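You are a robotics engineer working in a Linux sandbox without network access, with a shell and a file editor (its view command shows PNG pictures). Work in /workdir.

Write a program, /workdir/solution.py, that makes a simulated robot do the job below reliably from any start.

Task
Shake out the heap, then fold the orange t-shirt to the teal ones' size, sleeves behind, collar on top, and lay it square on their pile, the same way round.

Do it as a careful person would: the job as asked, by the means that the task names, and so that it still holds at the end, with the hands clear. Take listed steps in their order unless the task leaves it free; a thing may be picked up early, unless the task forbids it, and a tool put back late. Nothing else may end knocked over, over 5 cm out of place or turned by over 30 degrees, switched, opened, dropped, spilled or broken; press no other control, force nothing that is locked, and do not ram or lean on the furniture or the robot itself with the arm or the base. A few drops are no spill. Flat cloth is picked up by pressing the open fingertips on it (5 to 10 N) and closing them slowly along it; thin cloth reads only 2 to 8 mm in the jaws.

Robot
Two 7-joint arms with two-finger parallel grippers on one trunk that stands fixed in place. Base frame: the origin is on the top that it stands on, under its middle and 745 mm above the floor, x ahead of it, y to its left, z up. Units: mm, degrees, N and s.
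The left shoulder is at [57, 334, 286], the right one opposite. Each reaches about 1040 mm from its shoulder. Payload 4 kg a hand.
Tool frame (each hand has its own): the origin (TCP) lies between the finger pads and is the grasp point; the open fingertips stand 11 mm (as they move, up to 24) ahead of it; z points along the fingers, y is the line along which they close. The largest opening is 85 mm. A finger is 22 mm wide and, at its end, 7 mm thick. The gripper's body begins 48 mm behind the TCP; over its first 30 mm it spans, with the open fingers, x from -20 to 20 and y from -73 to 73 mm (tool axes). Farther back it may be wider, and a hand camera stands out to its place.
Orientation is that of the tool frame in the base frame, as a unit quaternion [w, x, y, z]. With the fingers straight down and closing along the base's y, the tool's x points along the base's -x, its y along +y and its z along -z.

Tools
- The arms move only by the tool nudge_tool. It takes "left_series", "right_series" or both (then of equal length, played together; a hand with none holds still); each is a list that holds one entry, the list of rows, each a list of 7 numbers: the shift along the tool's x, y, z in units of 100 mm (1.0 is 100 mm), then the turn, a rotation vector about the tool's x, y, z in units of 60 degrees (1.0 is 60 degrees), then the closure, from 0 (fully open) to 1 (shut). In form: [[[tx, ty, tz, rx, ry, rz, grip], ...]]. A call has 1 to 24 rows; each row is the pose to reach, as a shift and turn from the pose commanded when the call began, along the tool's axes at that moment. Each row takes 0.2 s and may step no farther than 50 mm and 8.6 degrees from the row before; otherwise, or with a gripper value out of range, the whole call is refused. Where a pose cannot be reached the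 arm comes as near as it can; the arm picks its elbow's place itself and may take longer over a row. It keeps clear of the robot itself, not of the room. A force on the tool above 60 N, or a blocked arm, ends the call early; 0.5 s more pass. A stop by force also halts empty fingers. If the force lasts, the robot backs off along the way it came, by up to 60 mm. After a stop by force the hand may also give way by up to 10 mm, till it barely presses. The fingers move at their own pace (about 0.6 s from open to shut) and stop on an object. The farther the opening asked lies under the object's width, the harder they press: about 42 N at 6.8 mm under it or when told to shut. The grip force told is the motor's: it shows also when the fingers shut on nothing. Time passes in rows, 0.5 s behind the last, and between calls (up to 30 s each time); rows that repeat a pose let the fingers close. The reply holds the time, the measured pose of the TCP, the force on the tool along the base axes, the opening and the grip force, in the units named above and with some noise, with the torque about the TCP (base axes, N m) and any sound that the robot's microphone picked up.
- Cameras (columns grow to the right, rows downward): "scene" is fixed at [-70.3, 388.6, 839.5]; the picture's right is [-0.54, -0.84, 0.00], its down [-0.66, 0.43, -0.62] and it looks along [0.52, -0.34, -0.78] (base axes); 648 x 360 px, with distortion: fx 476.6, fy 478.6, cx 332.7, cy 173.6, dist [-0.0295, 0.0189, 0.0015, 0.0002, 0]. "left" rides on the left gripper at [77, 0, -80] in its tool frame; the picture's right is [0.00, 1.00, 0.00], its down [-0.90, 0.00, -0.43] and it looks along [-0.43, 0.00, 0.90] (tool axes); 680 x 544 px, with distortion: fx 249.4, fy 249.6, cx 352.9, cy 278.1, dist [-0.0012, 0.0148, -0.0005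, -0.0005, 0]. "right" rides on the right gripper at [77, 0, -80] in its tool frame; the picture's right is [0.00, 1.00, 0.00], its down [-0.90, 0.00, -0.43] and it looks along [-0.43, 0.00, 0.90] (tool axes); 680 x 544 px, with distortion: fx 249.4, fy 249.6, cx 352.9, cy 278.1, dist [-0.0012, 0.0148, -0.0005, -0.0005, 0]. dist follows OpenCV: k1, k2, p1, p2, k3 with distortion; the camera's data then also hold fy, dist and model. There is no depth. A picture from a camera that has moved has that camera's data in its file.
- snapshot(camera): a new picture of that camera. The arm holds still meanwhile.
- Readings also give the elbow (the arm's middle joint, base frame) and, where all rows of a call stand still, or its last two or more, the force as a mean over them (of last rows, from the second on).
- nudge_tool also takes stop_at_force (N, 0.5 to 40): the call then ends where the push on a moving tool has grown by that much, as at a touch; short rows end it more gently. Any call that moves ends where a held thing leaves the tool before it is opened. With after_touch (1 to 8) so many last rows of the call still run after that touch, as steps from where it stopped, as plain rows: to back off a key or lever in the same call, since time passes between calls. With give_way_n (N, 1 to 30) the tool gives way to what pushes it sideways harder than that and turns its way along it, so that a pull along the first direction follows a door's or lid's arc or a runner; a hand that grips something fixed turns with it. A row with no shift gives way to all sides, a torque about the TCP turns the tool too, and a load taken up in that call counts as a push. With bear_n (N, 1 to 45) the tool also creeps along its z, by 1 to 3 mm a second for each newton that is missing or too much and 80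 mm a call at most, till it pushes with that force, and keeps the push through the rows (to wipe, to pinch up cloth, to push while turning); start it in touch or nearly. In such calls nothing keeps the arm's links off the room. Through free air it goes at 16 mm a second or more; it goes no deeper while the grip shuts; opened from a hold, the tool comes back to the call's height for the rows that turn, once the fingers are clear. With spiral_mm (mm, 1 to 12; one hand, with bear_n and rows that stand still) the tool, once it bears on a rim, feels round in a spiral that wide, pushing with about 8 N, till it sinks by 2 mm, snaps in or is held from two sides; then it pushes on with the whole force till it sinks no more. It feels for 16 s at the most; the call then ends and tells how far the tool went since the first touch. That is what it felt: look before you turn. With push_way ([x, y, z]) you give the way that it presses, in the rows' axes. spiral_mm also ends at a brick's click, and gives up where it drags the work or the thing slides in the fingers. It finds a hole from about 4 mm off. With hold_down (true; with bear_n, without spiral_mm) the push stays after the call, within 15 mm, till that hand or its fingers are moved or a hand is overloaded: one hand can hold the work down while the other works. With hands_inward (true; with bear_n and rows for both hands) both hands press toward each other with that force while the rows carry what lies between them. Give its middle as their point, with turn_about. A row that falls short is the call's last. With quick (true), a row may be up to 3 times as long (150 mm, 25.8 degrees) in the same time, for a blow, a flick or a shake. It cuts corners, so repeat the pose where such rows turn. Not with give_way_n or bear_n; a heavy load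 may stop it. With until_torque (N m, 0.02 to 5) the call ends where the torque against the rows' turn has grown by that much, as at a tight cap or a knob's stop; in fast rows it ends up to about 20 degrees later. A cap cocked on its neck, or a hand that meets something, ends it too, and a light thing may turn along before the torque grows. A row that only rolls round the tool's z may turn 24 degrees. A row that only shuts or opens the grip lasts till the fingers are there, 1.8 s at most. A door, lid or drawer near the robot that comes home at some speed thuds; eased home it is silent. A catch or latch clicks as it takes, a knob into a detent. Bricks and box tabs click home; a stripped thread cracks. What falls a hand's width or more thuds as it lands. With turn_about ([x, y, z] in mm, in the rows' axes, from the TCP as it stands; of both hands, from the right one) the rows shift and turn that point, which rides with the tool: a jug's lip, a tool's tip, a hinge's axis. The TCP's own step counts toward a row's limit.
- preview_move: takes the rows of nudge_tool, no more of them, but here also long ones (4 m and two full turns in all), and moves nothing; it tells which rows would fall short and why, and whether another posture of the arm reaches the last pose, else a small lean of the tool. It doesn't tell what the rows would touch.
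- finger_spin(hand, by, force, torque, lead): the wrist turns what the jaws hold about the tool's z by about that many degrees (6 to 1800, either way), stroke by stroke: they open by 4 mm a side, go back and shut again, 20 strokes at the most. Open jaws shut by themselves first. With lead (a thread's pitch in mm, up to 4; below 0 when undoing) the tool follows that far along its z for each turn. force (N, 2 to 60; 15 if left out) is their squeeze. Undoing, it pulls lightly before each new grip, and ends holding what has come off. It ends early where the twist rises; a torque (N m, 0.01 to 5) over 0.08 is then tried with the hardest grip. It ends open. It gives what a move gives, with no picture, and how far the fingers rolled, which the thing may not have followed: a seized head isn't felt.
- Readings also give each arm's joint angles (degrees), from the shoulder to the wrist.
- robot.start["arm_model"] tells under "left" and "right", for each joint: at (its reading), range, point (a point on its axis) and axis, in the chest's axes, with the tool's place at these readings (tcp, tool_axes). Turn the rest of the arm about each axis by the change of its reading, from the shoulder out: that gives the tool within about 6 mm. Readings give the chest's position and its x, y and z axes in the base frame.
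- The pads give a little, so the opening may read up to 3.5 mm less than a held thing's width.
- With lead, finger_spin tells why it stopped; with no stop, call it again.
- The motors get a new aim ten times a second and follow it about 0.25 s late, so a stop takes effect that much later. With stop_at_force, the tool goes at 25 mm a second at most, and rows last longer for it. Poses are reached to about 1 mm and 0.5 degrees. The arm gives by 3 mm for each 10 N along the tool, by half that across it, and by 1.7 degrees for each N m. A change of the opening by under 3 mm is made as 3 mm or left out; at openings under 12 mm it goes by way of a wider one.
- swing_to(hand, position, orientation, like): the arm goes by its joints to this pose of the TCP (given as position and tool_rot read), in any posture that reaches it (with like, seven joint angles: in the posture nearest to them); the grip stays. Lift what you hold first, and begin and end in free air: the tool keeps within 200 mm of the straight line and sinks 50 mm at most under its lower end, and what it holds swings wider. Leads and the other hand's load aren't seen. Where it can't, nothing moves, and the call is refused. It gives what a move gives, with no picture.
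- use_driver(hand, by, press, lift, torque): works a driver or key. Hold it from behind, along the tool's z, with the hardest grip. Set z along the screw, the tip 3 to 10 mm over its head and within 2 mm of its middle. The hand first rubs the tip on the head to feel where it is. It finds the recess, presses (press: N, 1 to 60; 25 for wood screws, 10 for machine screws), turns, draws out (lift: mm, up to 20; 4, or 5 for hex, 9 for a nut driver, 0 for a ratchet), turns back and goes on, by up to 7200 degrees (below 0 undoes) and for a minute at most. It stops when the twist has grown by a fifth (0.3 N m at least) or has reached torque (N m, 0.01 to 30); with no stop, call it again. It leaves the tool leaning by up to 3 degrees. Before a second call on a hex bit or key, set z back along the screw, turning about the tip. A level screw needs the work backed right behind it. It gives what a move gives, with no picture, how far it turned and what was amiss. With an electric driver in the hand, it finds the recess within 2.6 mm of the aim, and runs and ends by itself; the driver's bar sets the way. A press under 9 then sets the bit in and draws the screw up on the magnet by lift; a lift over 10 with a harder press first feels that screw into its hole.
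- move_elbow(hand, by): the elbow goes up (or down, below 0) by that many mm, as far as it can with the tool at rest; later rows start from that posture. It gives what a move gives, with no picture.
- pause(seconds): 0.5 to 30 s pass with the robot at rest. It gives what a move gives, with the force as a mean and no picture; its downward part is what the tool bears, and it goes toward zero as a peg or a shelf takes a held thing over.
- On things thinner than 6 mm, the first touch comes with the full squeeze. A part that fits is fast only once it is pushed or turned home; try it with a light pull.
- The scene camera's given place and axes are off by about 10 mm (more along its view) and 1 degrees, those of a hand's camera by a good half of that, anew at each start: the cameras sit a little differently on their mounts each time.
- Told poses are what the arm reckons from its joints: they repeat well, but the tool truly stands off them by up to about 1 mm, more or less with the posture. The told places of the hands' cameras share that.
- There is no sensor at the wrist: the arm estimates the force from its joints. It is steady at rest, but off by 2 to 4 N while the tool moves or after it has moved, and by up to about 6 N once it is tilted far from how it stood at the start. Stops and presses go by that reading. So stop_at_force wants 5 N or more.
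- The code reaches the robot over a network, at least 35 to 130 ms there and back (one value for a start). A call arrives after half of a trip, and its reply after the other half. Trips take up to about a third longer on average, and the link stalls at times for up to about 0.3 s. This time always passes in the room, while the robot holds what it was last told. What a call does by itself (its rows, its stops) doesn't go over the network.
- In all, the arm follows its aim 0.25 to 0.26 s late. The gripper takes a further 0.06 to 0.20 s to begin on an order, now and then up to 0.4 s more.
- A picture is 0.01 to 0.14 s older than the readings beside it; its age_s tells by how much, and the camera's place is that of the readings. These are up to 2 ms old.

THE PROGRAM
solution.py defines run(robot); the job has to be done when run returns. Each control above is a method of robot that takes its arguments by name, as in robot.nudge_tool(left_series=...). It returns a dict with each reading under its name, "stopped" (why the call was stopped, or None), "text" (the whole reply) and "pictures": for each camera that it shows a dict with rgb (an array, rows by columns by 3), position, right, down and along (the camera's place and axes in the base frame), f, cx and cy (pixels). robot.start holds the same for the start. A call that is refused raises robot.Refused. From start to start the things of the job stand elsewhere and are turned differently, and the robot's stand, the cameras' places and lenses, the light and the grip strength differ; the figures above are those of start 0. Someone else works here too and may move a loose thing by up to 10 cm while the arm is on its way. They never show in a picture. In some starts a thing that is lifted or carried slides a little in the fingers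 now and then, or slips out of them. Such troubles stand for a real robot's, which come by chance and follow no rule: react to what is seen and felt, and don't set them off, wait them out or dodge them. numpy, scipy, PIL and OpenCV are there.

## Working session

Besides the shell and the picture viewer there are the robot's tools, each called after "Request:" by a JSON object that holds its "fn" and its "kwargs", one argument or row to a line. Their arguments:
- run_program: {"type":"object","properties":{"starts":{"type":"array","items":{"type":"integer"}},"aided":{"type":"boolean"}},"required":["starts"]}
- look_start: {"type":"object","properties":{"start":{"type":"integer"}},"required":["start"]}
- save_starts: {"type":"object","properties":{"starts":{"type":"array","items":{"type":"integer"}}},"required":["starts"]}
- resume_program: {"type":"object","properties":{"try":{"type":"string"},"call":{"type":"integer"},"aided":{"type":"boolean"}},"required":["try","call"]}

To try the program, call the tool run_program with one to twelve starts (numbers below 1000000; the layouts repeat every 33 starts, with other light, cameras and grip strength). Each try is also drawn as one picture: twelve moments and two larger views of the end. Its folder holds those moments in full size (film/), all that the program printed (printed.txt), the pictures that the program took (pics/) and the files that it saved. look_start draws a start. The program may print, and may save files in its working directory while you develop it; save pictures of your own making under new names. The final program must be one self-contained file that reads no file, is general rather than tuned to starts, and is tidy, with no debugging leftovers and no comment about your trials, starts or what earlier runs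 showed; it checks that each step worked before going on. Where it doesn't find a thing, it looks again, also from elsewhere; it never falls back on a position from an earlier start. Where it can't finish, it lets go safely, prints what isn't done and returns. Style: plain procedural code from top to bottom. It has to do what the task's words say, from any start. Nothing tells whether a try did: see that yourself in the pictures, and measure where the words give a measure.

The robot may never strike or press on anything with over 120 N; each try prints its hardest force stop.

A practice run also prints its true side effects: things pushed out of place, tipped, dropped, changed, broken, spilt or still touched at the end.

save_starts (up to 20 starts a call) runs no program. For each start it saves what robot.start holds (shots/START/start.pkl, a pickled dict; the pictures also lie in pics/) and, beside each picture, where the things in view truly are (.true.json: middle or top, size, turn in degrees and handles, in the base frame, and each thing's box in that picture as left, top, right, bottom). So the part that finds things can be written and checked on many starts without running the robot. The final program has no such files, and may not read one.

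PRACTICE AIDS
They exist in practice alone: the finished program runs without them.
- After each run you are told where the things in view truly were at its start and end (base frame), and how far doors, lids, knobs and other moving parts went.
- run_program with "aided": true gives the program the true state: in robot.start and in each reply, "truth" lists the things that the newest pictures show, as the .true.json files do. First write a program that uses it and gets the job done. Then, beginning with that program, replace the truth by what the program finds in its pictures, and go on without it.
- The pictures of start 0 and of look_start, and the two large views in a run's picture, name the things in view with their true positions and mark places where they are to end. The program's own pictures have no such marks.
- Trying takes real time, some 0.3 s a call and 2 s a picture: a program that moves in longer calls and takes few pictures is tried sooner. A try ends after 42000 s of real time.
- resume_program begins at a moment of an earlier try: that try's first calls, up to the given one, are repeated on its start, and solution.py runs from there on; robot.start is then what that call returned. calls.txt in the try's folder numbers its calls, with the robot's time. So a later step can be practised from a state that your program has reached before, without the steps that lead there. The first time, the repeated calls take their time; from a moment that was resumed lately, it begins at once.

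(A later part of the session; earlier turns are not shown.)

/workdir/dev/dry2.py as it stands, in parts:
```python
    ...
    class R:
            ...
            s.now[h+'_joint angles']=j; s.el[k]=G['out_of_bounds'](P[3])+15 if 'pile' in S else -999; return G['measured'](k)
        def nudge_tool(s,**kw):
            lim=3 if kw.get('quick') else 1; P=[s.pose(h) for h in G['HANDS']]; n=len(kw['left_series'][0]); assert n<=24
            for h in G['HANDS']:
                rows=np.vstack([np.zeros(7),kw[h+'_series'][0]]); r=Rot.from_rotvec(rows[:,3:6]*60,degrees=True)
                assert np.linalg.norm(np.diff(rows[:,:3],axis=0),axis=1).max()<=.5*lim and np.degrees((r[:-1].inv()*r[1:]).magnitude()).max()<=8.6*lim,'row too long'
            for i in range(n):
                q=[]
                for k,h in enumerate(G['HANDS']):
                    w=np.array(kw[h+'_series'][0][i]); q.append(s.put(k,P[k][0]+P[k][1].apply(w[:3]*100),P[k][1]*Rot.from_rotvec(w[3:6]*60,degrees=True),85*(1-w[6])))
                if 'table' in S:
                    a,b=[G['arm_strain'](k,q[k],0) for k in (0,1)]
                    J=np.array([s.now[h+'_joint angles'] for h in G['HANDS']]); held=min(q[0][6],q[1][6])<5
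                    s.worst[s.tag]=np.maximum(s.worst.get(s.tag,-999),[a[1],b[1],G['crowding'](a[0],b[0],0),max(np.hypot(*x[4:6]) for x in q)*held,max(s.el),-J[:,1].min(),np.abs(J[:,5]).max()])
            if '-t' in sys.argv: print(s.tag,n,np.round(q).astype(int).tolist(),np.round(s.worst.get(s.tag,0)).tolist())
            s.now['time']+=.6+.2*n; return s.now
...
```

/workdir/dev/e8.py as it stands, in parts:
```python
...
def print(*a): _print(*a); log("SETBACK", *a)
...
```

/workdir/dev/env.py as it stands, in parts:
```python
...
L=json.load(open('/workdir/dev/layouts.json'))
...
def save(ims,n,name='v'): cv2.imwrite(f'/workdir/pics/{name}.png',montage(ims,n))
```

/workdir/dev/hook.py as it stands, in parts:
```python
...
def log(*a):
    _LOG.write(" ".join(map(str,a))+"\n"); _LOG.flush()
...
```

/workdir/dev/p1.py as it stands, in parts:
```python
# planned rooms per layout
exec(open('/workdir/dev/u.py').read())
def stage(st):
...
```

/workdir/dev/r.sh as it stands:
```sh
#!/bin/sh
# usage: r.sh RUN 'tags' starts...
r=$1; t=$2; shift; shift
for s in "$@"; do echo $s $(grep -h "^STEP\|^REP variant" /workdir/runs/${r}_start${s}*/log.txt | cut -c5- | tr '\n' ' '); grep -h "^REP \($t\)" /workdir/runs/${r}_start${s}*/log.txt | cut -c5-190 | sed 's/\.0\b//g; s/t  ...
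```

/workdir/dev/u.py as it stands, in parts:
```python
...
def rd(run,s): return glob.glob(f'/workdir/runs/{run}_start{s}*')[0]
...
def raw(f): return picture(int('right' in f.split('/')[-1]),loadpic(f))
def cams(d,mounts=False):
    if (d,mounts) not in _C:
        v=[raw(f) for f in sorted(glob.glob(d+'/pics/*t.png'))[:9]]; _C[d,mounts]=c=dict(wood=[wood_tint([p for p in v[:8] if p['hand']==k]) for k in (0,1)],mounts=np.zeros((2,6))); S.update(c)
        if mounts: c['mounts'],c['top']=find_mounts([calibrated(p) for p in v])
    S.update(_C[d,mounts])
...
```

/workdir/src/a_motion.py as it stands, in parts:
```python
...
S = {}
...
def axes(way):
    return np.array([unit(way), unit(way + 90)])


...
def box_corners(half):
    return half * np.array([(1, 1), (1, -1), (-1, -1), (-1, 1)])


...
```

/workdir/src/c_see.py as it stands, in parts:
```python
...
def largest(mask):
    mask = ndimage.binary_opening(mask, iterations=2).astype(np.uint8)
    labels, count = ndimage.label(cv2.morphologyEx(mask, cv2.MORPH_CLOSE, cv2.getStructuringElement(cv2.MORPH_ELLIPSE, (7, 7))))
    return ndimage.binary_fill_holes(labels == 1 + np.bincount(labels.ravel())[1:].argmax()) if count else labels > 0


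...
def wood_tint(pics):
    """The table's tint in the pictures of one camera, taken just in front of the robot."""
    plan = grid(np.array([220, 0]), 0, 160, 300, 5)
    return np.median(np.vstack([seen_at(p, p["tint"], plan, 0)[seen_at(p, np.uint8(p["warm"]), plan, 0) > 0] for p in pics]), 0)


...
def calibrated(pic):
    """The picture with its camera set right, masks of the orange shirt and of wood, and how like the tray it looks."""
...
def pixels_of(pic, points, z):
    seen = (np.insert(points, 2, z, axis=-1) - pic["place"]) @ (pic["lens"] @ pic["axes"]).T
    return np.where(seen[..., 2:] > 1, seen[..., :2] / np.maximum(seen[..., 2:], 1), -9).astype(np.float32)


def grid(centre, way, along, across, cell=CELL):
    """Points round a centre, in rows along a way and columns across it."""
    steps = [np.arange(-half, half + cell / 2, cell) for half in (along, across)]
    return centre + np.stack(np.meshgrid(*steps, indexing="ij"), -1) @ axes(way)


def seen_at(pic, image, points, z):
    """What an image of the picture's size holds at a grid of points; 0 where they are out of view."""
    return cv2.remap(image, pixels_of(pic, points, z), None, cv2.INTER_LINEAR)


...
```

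View /workdir/pics/v1.png

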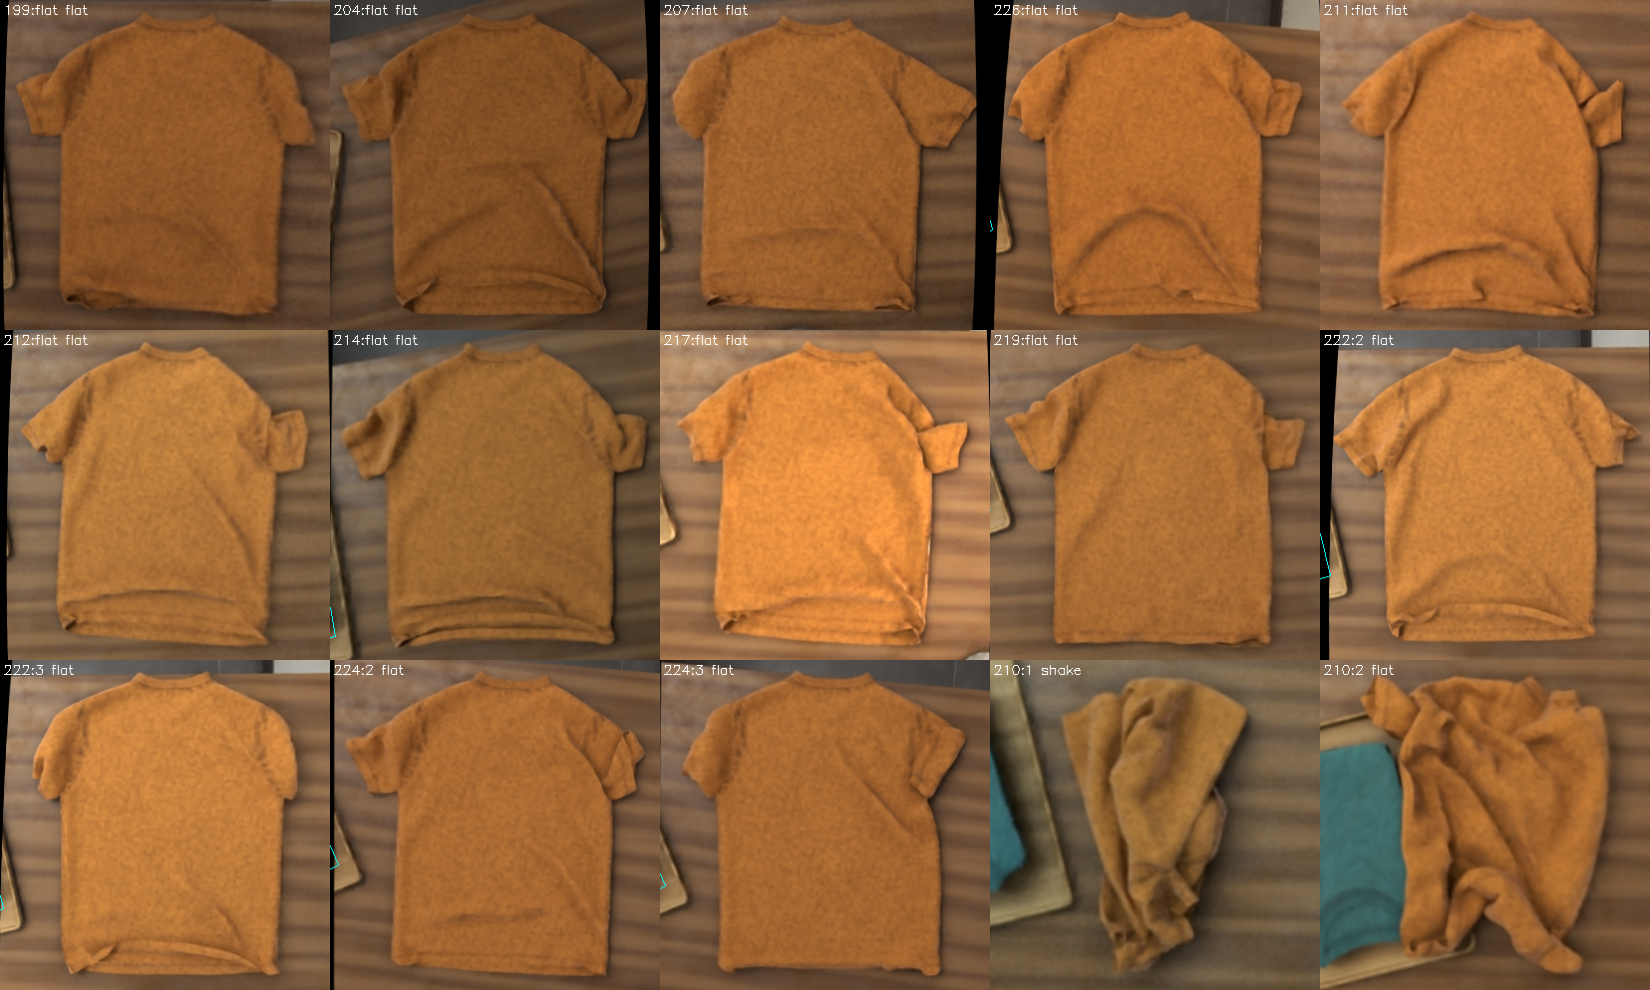

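View /workdir/pics/v.png

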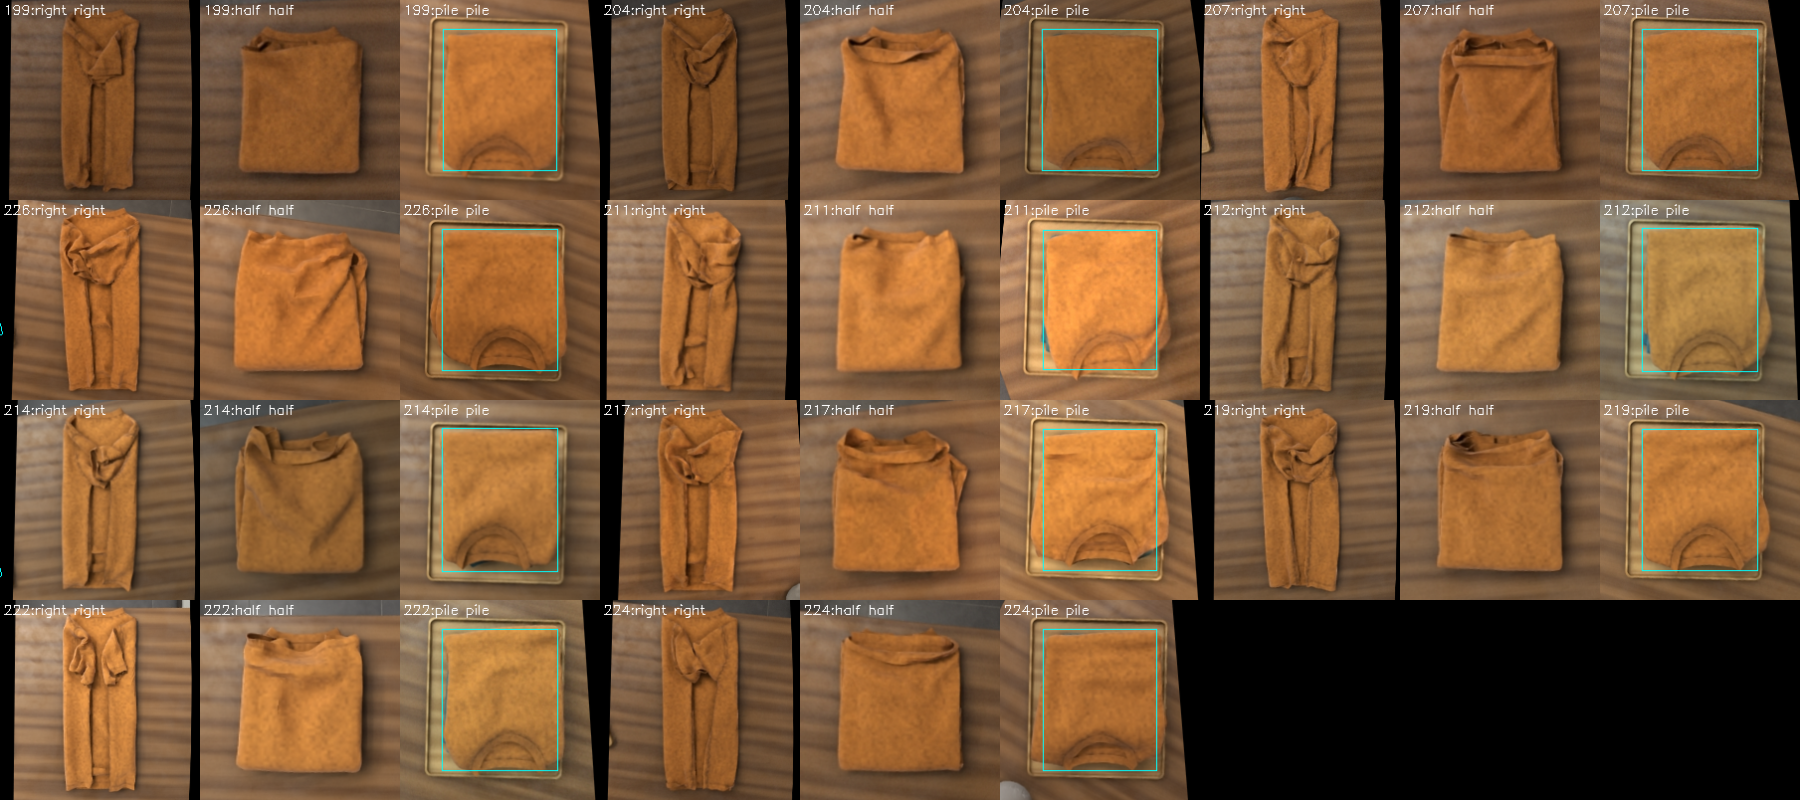

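```bash
cd /workdir; awk '/^STEP shake/{f=1} f' runs/016_start210/log.txt | grep -v "snapshot" | sed 's/, /,/g; s/nudge_tool //; s/real [0-9]* //' | cut -c1-235 | awk 'NR>4' | head -48
```

```text
35 swing_to t=72.5 | [233,-43,176,214,-2,7] g 58.0 F [1,0,0] sw 1 j [64,16,0,110,-2,47,-97] | [297,-384,208,95,16,-12] g 58.9 F [0,-1,0] sw 4 j [-30,12,-11,112,-4,75,-65] !! ['stops so far: 7,the hardest at 67 N']
36 t=74.2 | [225,-13,100,277,-4,14] g 45.0 F [1,-2,1] sw 4 j [73,18,15,130,-25,21,-134] | [248,-233,123,92,10,-4] g 45.0 F [-1,0,0] sw 6 j [-3,11,-22,133,-5,46,-103] !! ['stops so far: 7,the hardest at 67 N']
37 swing_to t=76.0 | [225,-14,100,277,-4,14] g 45.0 F [2,-2,1] sw 4 j [73,18,15,130,-24,21,-134] | [251,-226,100,92,10,-3] g 45.0 F [0,0,0] sw 1 j [19,14,0,134,-9,41,-100] !! ['stops so far: 7,the hardest at 67 N']
38 preview_move every row is in reach
41 t=84.2 | [224,-13,3,279,-3,17] g 4.3 F [-1,-1,3] sw 14 j [43,37,-21,136,-38,-9,-118] | [249,-225,3,79,4,7] g 4.7 F [1,0,7] sw 4 j [41,31,9,142,-4,15,-130] !! ['stops so far: 7,the hardest at 67 N']
42 t=87.1 | [389,17,372,268,6,13] g 4.3 F [-42,1,-2] sw 10 j [52,17,28,73,-23,92,-113] | [439,-23,368,71,-13,-20] g 4.7 F [44,-2,0] sw 4 j [20,8,-15,88,-8,63,-140] !! ['stops so far: 7,the hardest at 67 N']
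43 t=88.4 | [388,19,364,269,7,11] g 4.3 F [0,-1,0] sw 10 j [52,18,28,72,-21,93,-116] | [439,-26,357,73,-9,-20] g 4.7 F [1,-1,-1] sw 5 j [18,10,-14,87,-11,66,-136] !! ['stops so far: 7,the hardest at 67 N',"stopped in row 3 (left hand):
44 preview_move every row is in reach
45 t=95.5 | [421,17,320,271,4,18] g 4.3 F [0,0,1] sw 10 j [49,19,29,82,-27,80,-108] | [421,-16,321,94,-11,-27] g 4.7 F [0,-1,0] sw 4 j [10,7,-20,101,-20,52,-106] !! ['stops so far: 7,the hardest at 67 N']
46 preview_move every row is in reach
47 t=97.4 | [519,-52,284,272,11,10] g 4.3 F [0,-2,0] sw 19 j [41,46,27,40,-32,102,-118] | [520,-93,288,93,-17,-16] g 4.7 F [1,0,0] sw 5 j [11,14,-14,96,-5,49,-108] !! ['stops so far: 7,the hardest at 67 N']
48 t=100.2 | [167,-50,63,280,24,23] g 4.3 F [2,-1,2] sw 6 j [55,34,12,125,-65,45,-88] | [174,-90,57,103,3,-6] g 4.7 F [0,0,1] sw 5 j [47,20,-12,141,-7,16,-128] !! ['stops so far: 7,the hardest at 67 N']
49 t=101.2 | [167,-50,66,280,24,23] g 30.4 F [0,-1,1] sw 6 j [56,34,12,125,-65,45,-89] | [174,-89,59,103,3,-6] g 29.4 F [0,-1,1] sw 5 j [47,19,-12,141,-7,17,-128] !! ['stops so far: 7,the hardest at 67 N']
50 t=103.4 | [160,-29,185,264,3,7] g 30.4 F [1,-2,0] sw 9 j [101,13,38,115,-18,52,-137] | [184,-111,179,90,17,-4] g 29.4 F [0,0,1] sw 3 j [30,9,-13,122,-14,60,-125] !! ['stops so far: 7,the hardest at 67 N']
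51 t=104.7 | [296,101,249,269,10,-5] g 48.7 F [1,-1,1] sw 15 j [78,16,48,100,-13,80,-116] | [226,-149,248,90,21,9] g 48.7 F [0,0,-1] sw 4 j [30,13,-10,104,-5,86,-130] !! ['stops so far: 7,the hardest at 67 N']
52 swing_to t=107.5 | [296,103,249,269,9,-6] g 48.7 F [1,-1,1] sw 0 j [44,13,3,99,-2,78,-130] | [226,-149,248,90,21,9] g 48.7 F [-1,0,0] sw 4 j [30,12,-10,104,-4,85,-130] !! ['stops so far: 7,the hardest at 67 N']
53 t=108.5 | [390,144,315,274,6,-3] g 67.3 F [0,-1,1] sw 1 j [35,15,8,84,-2,88,-121] | [259,-89,319,89,13,10] g 66.7 F [0,-1,0] sw 5 j [38,13,-12,87,-1,95,-141] !! ['stops so far: 7,the hardest at 67 N']
54 t=109.5 | [465,183,380,280,2,-1] g 85.2 F [0,-1,0] sw 2 j [26,18,9,67,-2,97,-118] | [298,-45,388,89,4,7] g 84.9 F [0,-1,0] sw 6 j [42,15,-13,71,4,103,-144] !! ['stops so far: 7,the hardest at 67 N']
REP shake t 110 cov 2.82 hem 185 edge -158
STEP flat
56 t=112.8 | [449,152,286,278,1,-1] g 72.5 F [-1,0,1] sw 2 j [30,18,8,84,-2,80,-120] | [323,-97,292,90,7,7] g 71.9 F [0,0,0] sw 5 j [34,15,-10,89,3,87,-135] !! ['stops so far: 7,the hardest at 67 N']
57 t=113.8 | [421,116,193,275,0,-1] g 58.9 F [0,-1,0] sw 1 j [35,20,6,99,-2,62,-124] | [355,-159,195,92,5,4] g 58.9 F [0,-1,0] sw 3 j [25,15,-7,107,3,64,-121] !! ['stops so far: 7,the hardest at 67 N']
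58 t=114.8 | [380,8,98,273,0,0] g 45.0 F [0,-2,-1] sw 1 j [48,32,4,101,-2,48,-136] | [389,-151,99,93,1,0] g 45.0 F [0,-1,0] sw 5 j [23,24,-8,115,5,42,-120] !! ['stops so far: 7,the hardest at 67 N']
59 preview_move every row is in reach
62 t=118.3 | [381,6,2,273,-1,1] g 5.3 F [-1,1,6] sw 0 j [46,41,3,106,-5,31,-134] | [388,-148,3,93,0,0] g 6.8 F [-1,-2,11] sw 4 j [26,36,-4,120,6,23,-122] !! ['stops so far: 7,the hardest at 67 N']
63 t=124.0 | [355,83,190,266,0,2] g 4.3 F [0,-1,0] sw 0 j [42,15,4,107,-3,57,-122] | [353,-82,190,89,1,-3] g 5.9 F [0,-1,0] sw 4 j [30,16,-10,107,0,57,-131] !! ['stops so far: 7,the hardest at 67 N']
64 t=129.2 | [638,81,446,269,-20,4] g 4.3 F [0,-1,0] sw 6 j [30,33,13,34,-4,94,-110] | [635,-87,448,89,-16,-9] g 5.9 F [1,0,-1] sw 6 j [20,33,-4,34,0,95,-114] !! ['stops so far: 7,the hardest at 67 N']
68 t=133.4 | [219,77,49,262,-5,4] g 3.1 F [-1,-2,3] sw 1 j [65,22,7,138,-2,14,-140] | [209,-79,35,89,-3,-6] g 5.9 F [0,0,-1] sw 3 j [56,24,-4,141,6,8,-155] !! ['stops so far: 8,the hardest at 68 N','stopped in row 17 (left hand): the f
SETBACK lay_flat: stopped in row 17 (left hand): the force on the tool passed its limit at 68 N (the readings are from after the stop); the commanded pose is now the measured one.
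69 t=134.4 | [220,77,51,262,-5,4] g 30.4 F [0,0,0] sw 1 j [64,22,6,138,-2,14,-139] | [210,-79,38,89,-4,-6] g 30.1 F [1,0,-1] sw 2 j [57,24,-2,141,6,9,-155] !! ['stops so far: 8,the hardest at 68 N']
70 t=136.3 | [212,83,148,262,-5,4] g 30.4 F [0,-2,1] sw 0 j [69,5,9,131,2,38,-143] | [204,-91,149,89,-4,-6] g 30.1 F [1,-1,-1] sw 1 j [52,3,-6,133,0,37,-149] !! ['stops so far: 8,the hardest at 68 N']
71 t=138.2 | [268,86,228,265,6,-8] g 48.4 F [0,0,0] sw 3 j [61,13,13,103,-2,74,-132] | [322,-167,227,86,10,5] g 48.0 F [0,0,0] sw 0 j [35,12,5,105,-2,74,-123] !! ['stops so far: 8,the hardest at 68 N']
72 t=139.2 | [307,55,307,267,5,-6] g 66.3 F [0,0,0] sw 3 j [59,15,14,86,-3,88,-131] | [408,-198,304,83,7,2] g 67.3 F [0,0,0] sw 2 j [28,14,10,87,-2,86,-115] !! ['stops so far: 8,the hardest at 68 N']
73 t=140.6 | [367,-25,387,270,2,-3] g 85.2 F [0,-1,1] sw 7 j [57,26,15,54,-6,104,-134] | [465,-182,381,80,2,1] g 85.2 F [0,-1,0] sw 3 j [27,18,11,67,-3,98,-117] !! ['stops so far: 8,the hardest at 68 N']
REP flat t 141 cov 4.92 the shirt does not lie at full length
STEP flat
75 t=143.1 | [301,59,292,268,5,-7] g 72.5 F [0,-1,1] sw 3 j [59,15,14,88,-2,86,-133] | [404,-201,287,82,7,3] g 72.5 F [0,-1,0] sw 2 j [28,14,10,90,-2,83,-116] !! ['stops so far: 8,the hardest at 68 N']
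76 t=144.3 | [260,96,196,266,6,-8] g 58.3 F [1,1,1] sw 2 j [59,14,12,109,-2,68,-133] | [306,-173,193,84,10,6] g 58.3 F [0,0,0] sw 0 j [37,13,5,111,-1,67,-127] !! ['stops so far: 8,the hardest at 68 N']
77 t=145.7 | [205,79,99,264,2,-3] g 45.3 F [0,-1,1] sw 2 j [67,17,8,127,-3,39,-140] | [193,-86,99,86,3,-1] g 45.3 F [0,-1,-1] sw 2 j [55,15,-3,131,-3,35,-150] !! ['stops so far: 8,the hardest at 68 N']
78 preview_move every row is in reach
SETBACK lay_flat: the orange cloth seems to have moved.
81 t=147.0 | [206,79,102,264,1,-3] g 45.3 F [-1,-1,0] sw 2 j [67,17,8,127,-3,40,-140] | [194,-86,103,86,3,-1] g 45.3 F [1,-1,0] sw 2 j [55,14,-3,131,-3,36,-150] !! ['stops so far: 8,the hardest at 68 N']
82 t=147.8 | [208,77,151,264,1,-3] g 45.3 F [0,-1,0] sw 1 j [67,11,9,122,-2,50,-142] | [197,-87,151,86,3,-1] g 45.3 F [-1,-1,0] sw 1 j [54,8,-3,126,-3,47,-150] !! ['stops so far: 8,the hardest at 68 N']
83 t=149.1 | [253,90,231,266,8,-10] g 58.3 F [1,-1,1] sw 2 j [61,14,12,103,-2,77,-135] | [313,-171,226,84,12,6] g 58.3 F [-1,-1,-2] sw 1 j [37,13,7,104,-2,76,-125] !! ['stops so far: 8,the hardest at 68 N']
84 t=150.1 | [286,50,310,268,6,-8] g 71.6 F [0,-1,1] sw 3 j [61,14,12,86,-2,90,-136] | [408,-198,303,82,7,2] g 72.5 F [1,-1,-1] sw 2 j [29,15,11,86,-3,87,-116] !! ['stops so far: 8,the hardest at 68 N']
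85 t=151.2 | [343,-26,390,269,2,-3] g 85.2 F [1,0,1] sw 5 j [58,24,13,57,-5,104,-137] | [465,-184,380,80,2,1] g 85.2 F [0,0,0] sw 4 j [28,18,12,67,-4,97,-116] !! ['stops so far: 8,the hardest at 68 N']
REP flat t 151 cov 4.91 the shirt does not lie at full length
SETBACK Not done: the shirt is not spread flat.
```

View /workdir/runs/016_start210/film.png

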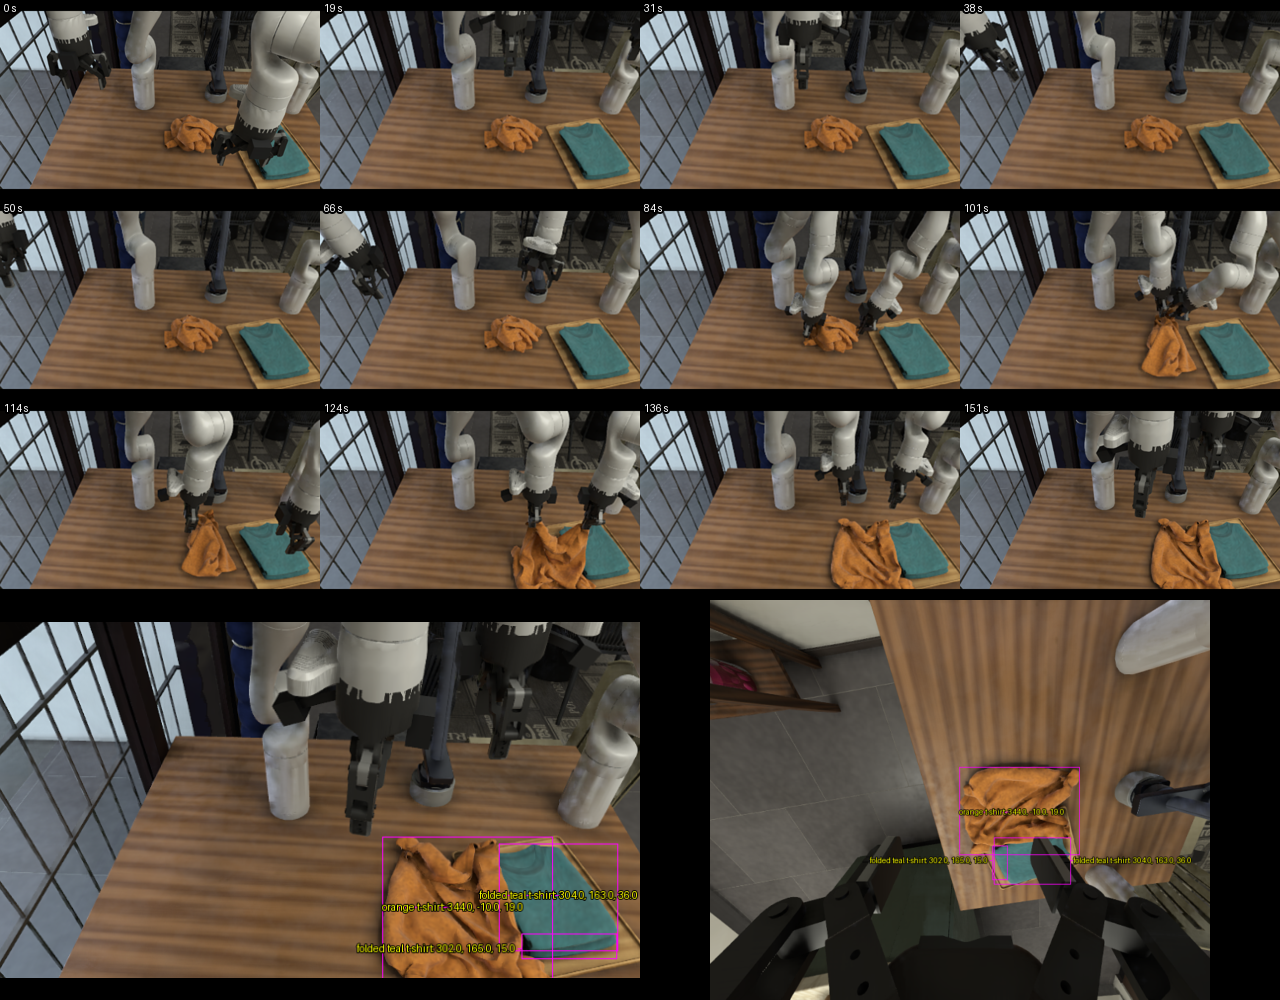

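```bash
cd /workdir; awk '/^STEP shake/{exit} 1' runs/016_start210/log.txt | grep -B1 "snapshot\|REP\|stopped" | grep -v "^--\|TRUTH" | sed 's/ sw [0-9]* j \[[^]]*\]//g; s/ g [0-9.]* F \[[^]]*\]//g; s/, /,/g; s/nudge_tool //; s/real [0-9]* //' | cut -c1-130 | head -24; cat > /tmp/v.py <<'EOF'
exec(open('/workdir/dev/u.py').read())
d=rd('016',210); cams(d); print(S['wood']); ims=[]
for f in sorted(glob.glob(d+'/pics/*t.png'))[:12]:
    p=calibrated(raw(f)); im=np.ascontiguousarray(p['rgb'][...,::-1])
    for n,c in (('teal',(255,0,255)),('orange',(0,255,0))): cv2.drawContours(im,cv2.findContours(np.uint8(p[n]),0,1)[0],-1,c,2)
    cv2.putText(im,f[-13:],(5,25),0,.8,(0,255,255),2); ims.append(cv2.resize(im,(450,200)))
save(ims,3)
EOF
OMP_NUM_THREADS=1 python3 /tmp/v.py
```

```text
3 t=20.0 | [329,170,380,270,0,0] | [330,-170,380,90,0,0]
8 swing_to t=28.6 | [300,200,380,180,0,0] | [300,-200,380,180,0,0]
11 t=31.5 | [380,301,379,90,0,0] | [380,-230,381,270,0,0]
16 t=38.3 | [456,270,380,87,4,-1] | [339,-556,346,150,8,-6]
17 t=39.7 | [477,258,379,86,2,-1] | [332,-643,330,107,2,1] !! ['stops so far: 1,the hardest at 66 N','stopped in row 4 (right hand
18 swing_to t=41.6 | [478,257,380,86,2,-1] | [363,-641,330,96,-3,1] !! ['stops so far: 2,the hardest at 66 N','stopped (right hand
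19 swing_to t=43.3 | [484,255,380,86,2,-1] | [363,-639,330,96,-4,-1] !! ['stops so far: 2,the hardest at 66 N']
20 swing_to t=44.6 | [484,254,380,85,2,-1] | [370,-637,335,93,-6,0] !! ['stops so far: 3,the hardest at 66 N','stopped (right hand
22 t=46.3 | [483,255,380,86,1,-1] | [351,-642,328,99,-2,1] !! ['stops so far: 4,the hardest at 66 N','stopped in row 2 (right hand
23 t=47.5 | [484,254,380,86,1,0] | [370,-632,342,96,-12,-4] !! ['stops so far: 5,the hardest at 66 N','stopped in row 2 (right han
24 t=48.6 | [483,255,379,86,1,0] | [358,-633,341,97,-11,-2] !! ['stops so far: 6,the hardest at 67 N','stopped in row 3 (right han
25 swing_to t=49.7 | [483,257,379,85,1,0] | [347,-639,334,99,-9,-1] !! ['stops so far: 7,the hardest at 67 N','stopped (right hand
30 swing_to t=62.4 | [243,-91,330,89,0,-1] | [339,-644,369,96,1,1] !! ['stops so far: 7,the hardest at 67 N']
REP heap t 62 cov 2.02 [225.  10.] 39.57587143463866 [ 590.  425.  210. 1000.]
REP variant 15 (7,3,0,2,0)
[array([2.1924682 , 0.05324561, 0.71395546], dtype=float32), array([1.9162918 , 0.06224641, 0.50372976], dtype=float32)]
```

View /workdir/pics/v.png

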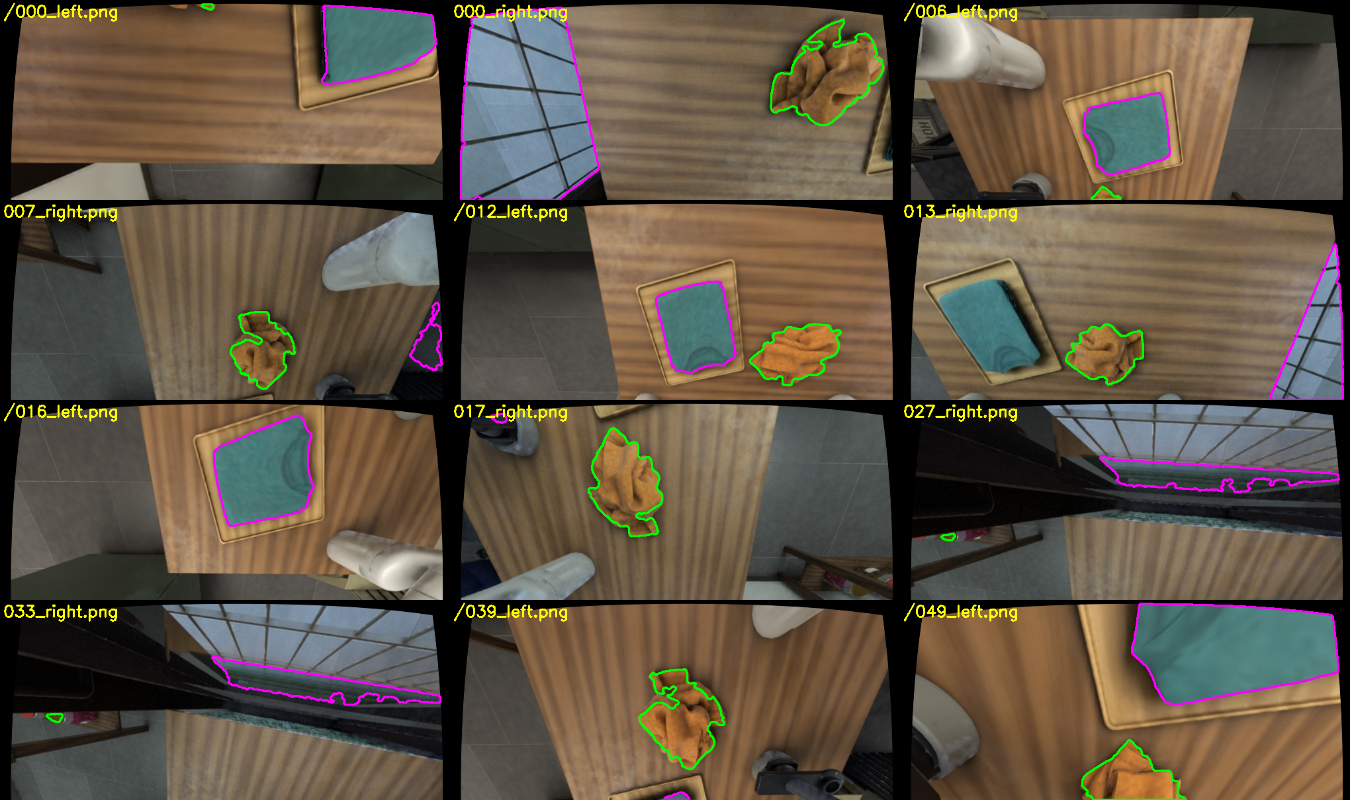

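Request:
{"fn": "save_starts", "kwargs": {
  "starts": [5000,5001,5002,5003,5004,5005,5006,5007,5008,5009,5010,5011,5012,5013,5014,5015,5016,5017,5018,5019]
}}

```text
shots/5000: start.pkl, pics/000_scene.true.json, pics/000_right.true.json, pics/000_left.true.json
shots/5001: start.pkl, pics/000_scene.true.json, pics/000_right.true.json, pics/000_left.true.json
shots/5002: start.pkl, pics/000_scene.true.json, pics/000_right.true.json, pics/000_left.true.json
shots/5003: start.pkl, pics/000_scene.true.json, pics/000_right.true.json, pics/000_left.true.json
shots/5004: start.pkl, pics/000_scene.true.json, pics/000_right.true.json, pics/000_left.true.json
shots/5005: start.pkl, pics/000_scene.true.json, pics/000_right.true.json, pics/000_left.true.json
shots/5006: start.pkl, pics/000_scene.true.json, pics/000_right.true.json, pics/000_left.true.json
shots/5007: start.pkl, pics/000_scene.true.json, pics/000_right.true.json, pics/000_left.true.json
shots/5008: start.pkl, pics/000_scene.true.json, pics/000_right.true.json, pics/000_left.true.json
shots/5009: start.pkl, pics/000_scene.true.json, pics/000_right.true.json, pics/000_left.true.json
shots/5010: start.pkl, pics/000_scene.true.json, pics/000_right.true.json, pics/000_left.true.json
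shots/5011: start.pkl, pics/000_scene.true.json, pics/000_right.true.json, pics/000_left.true.json
shots/5012: start.pkl, pics/000_scene.true.json, pics/000_right.true.json, pics/000_left.true.json
shots/5013: start.pkl, pics/000_scene.true.json, pics/000_right.true.json, pics/000_left.true.json
shots/5014: start.pkl, pics/000_scene.true.json, pics/000_right.true.json, pics/000_left.true.json
shots/5015: start.pkl, pics/000_scene.true.json, pics/000_right.true.json, pics/000_left.true.json
shots/5016: start.pkl, pics/000_scene.true.json, pics/000_right.true.json, pics/000_left.true.json
shots/5017: start.pkl, pics/000_scene.true.json, pics/000_right.true.json, pics/000_left.true.json
shots/5018: start.pkl, pics/000_scene.true.json, pics/000_right.true.json, pics/000_left.true.json
shots/5019: start.pkl, pics/000_scene.true.json, pics/000_right.true.json, pics/000_left.true.json
```

```bash
cd /workdir && cat > dev/n4.py <<'EOF'
# teal colour statistics per camera over all tries
exec(open('/workdir/dev/u.py').read())
R=[]
for d in sorted(glob.glob('/workdir/runs/01[0-9]_start*'))+sorted(glob.glob('/workdir/shots/*')):
    s=int(re.search(r'(\d+)\D*$',d).group(1)); o=L[str(s%33)]
    fs=sorted(glob.glob(d+'/pics/*t.png'))[:9]
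    for k in (0,1):
        T,W,F=[],[],[0,0,0]
        for f in fs:
            if ('right' in f.split('/')[-1])!=k: continue
            p=raw(f); lg=np.log(cv2.GaussianBlur(p['rgb'].astype(np.float32),(0,0),1)+4); r,g,b=np.moveaxis(lg,-1,0)
            ft=np.dstack([g-r,g-(r+b)/2,b-r,g]); G=grid(np.array(o['tray']),o['yaw']-90,85,65,5)
            ok=seen_at(p,np.uint8(p['shown']),G,40)>0; T.append(seen_at(p,ft,G,40)[ok])
            m=np.zeros(r.shape,np.uint8); 
            for z in (0,50): cv2.fillPoly(m,[np.int32(np.clip(pixels_of(p,np.array(o['tray'])+box_corners(np.array([160,140]))@axes(o['yaw']-90),z),-3000,3000))],1)
            for i,(a,c) in enumerate(((.15,.08),(.2,.11),(.25,.14))): F[i]=max(F[i],largest((ft[...,0]>a)&(ft[...,1]>c)&(g>3.7)&(m==0)).sum())
        T=np.vstack(T) if T else []
        if len(T)>200: R.append((s,k,*np.percentile(T,10,axis=0),*np.median(T,0),*F))
        else: R.append((s,k,*[np.nan]*8,*F))
R=np.array(R); np.set_printoptions(precision=2,suppress=True,linewidth=160)
print(len(R),np.isfinite(R[:,2]).sum()); print(np.nanpercentile(R[:,2:],[0,2,5,50,95,100],axis=0)); print(R[np.argsort(-R[:,10])[:5]]); print(R[np.argsort(R[:,3])[:4]])
EOF
OMP_NUM_THREADS=1 timeout 570 python3 dev/n4.py
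```

```text
278 227
[[    0.23     0.16     0.13     4.22     0.26     0.18     0.16     4.39     0.       0.       0.  ]
 [    0.32     0.16     0.25     4.31     0.35     0.18     0.3      4.48     0.       0.       0.  ]
 [    0.34     0.18     0.3      4.4      0.38     0.19     0.34     4.54     0.       0.       0.  ]
 [    0.43     0.22     0.42     4.62     0.46     0.24     0.45     4.75     0.       0.       0.  ]
 [    0.5      0.25     0.55     4.82     0.54     0.27     0.59     4.96   811.4      0.       0.  ]
 [    0.61     0.27     0.72     4.99     0.65     0.29     0.75     5.05 16664.    6149.    4190.  ]]
[[   20.       0.       0.53     0.24     0.59     4.78     0.56     0.25     0.62     4.85 16664.       0.       0.  ]
 [   20.       0.       0.53     0.24     0.59     4.72     0.56     0.25     0.62     4.85 16664.      13.       0.  ]
 [  222.       0.       0.54     0.25     0.58     4.67     0.57     0.26     0.61     4.83  8082.      18.       0.  ]
 [  210.       1.       0.54     0.25     0.57     4.64     0.56     0.26     0.6      4.81  7946.    5747.     506.  ]
 [  212.       0.       0.61     0.25     0.72     4.67     0.65     0.27     0.75     4.83  6284.    6149.    4190.  ]]
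[[ 120.      1.      0.38    0.16    0.44    4.8     0.42    0.18    0.48    4.99    0.      0.      0.  ]
 [  82.      1.      0.24    0.16    0.15    4.44    0.28    0.18    0.19    4.58    0.      0.      0.  ]
 [ 117.      1.      0.36    0.16    0.39    4.73    0.39    0.18    0.42    4.92    0.      0.      0.  ]
 [5006.      1.      0.23    0.16    0.13    4.83    0.26    0.18    0.16    4.87    0.      0.      0.  ]]
```

```bash
cd /workdir && cat > dev/n4.py <<'EOF'
# teal colour statistics per camera over all tries, relative to the wood
exec(open('/workdir/dev/u.py').read())
R=[]; ims=[]
for d in (sorted(glob.glob('/workdir/runs/01[0-9]_start*'))+sorted(glob.glob('/workdir/shots/*')))[int(sys.argv[1])::2]:
    s=int(re.search(r'(\d+)\D*$',d).group(1)); o=L[str(s%33)]
    fs=sorted(glob.glob(d+'/pics/*t.png'))[:9]
    for k in (0,1):
        T,F=[],[0,0,0]; P=[raw(f) for f in fs if ('right' in f.split('/')[-1])==k]
        if not P: continue
        w=wood_tint(P)
        if not np.isfinite(w).all(): continue
        for p in P:
            t=p['tint']-w; ft=np.dstack([t[...,1]-t[...,2]/2,t[...,1],t[...,2]]); G=grid(np.array(o['tray']),o['yaw']-90,85,65,5); g=np.log(p['rgb'][...,1]+4.)
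            ok=seen_at(p,np.uint8(p['shown']),G,40)>0; T.append(seen_at(p,ft,G,40)[ok])
            m=np.zeros(g.shape,np.uint8); 
            for z in (0,50): cv2.fillPoly(m,[np.int32(np.clip(pixels_of(p,np.array(o['tray'])+box_corners(np.array([160,140]))@axes(o['yaw']-90),z),-3000,3000))],1)
            for i,(a,c) in enumerate(((.45,.06),(.5,.08),(.55,.1))):
                q=largest((ft[...,0]>a)&(ft[...,1]>c)&(g>3.7)&(m==0)); F[i]=max(F[i],q.sum())
                if i==1 and q.sum()>1000:
                    im=np.ascontiguousarray(p['rgb'][...,::-1]); cv2.drawContours(im,cv2.findContours(np.uint8(q),0,1)[0],-1,(255,0,255),2); ims.append(cv2.resize(im,(450,200))); print(s,k,q.sum(),np.median(ft[q],0).round(2),np.median(g[q]).round(2))
        T=np.vstack(T)
        R.append((s,k,*np.percentile(T,10,axis=0),*np.median(T,0),*w,*F) if len(T)>200 else (s,k,*[np.nan]*6,*w,*F))
R=np.array(R); np.set_printoptions(precision=2,suppress=True,linewidth=160)
print(np.nanpercentile(R[:,2:],[0,5,50,95,100],axis=0))
EOF
export OMP_NUM_THREADS=1; timeout 570 python3 dev/n4.py 0 > /tmp/a.txt 2>/dev/null & timeout 570 python3 dev/n4.py 1 >/tmp/b.txt 2>/dev/null; wait; tail -n 14 /tmp/a.txt /tmp/b.txt
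```

```text
==> /tmp/a.txt <==
[[   0.65    0.14   -1.52    0.68    0.16   -1.48    1.88   -0.      0.48    0.      0.      0.  ]
 [   0.67    0.15   -1.27    0.7     0.17   -1.23    1.99    0.01    0.56    0.      0.      0.  ]
 [   0.75    0.18   -1.2     0.78    0.2    -1.16    2.13    0.04    0.7     0.      0.      0.  ]
 [   0.77    0.19   -1.08    0.81    0.21   -1.05    2.29    0.07    0.82  143.75    0.      0.  ]
 [   0.86    0.2    -1.02    0.9     0.21   -0.98    2.56    0.13    1.08 2648.     26.      0.  ]]

==> /tmp/b.txt <==
[[   0.64    0.12   -1.69    0.67    0.13   -1.65    1.85    0.      0.44    0.      0.      0.  ]
 [   0.66    0.14   -1.24    0.7     0.16   -1.21    2.      0.01    0.57    0.      0.      0.  ]
 [   0.75    0.18   -1.2     0.79    0.2    -1.17    2.12    0.04    0.69    0.      0.      0.  ]
 [   0.77    0.19   -1.09    0.81    0.21   -1.06    2.34    0.07    0.88  144.15    0.      0.  ]
 [   0.92    0.2    -1.02    0.96    0.21   -0.98    2.67    0.11    1.18 1674.    517.      0.  ]]
```

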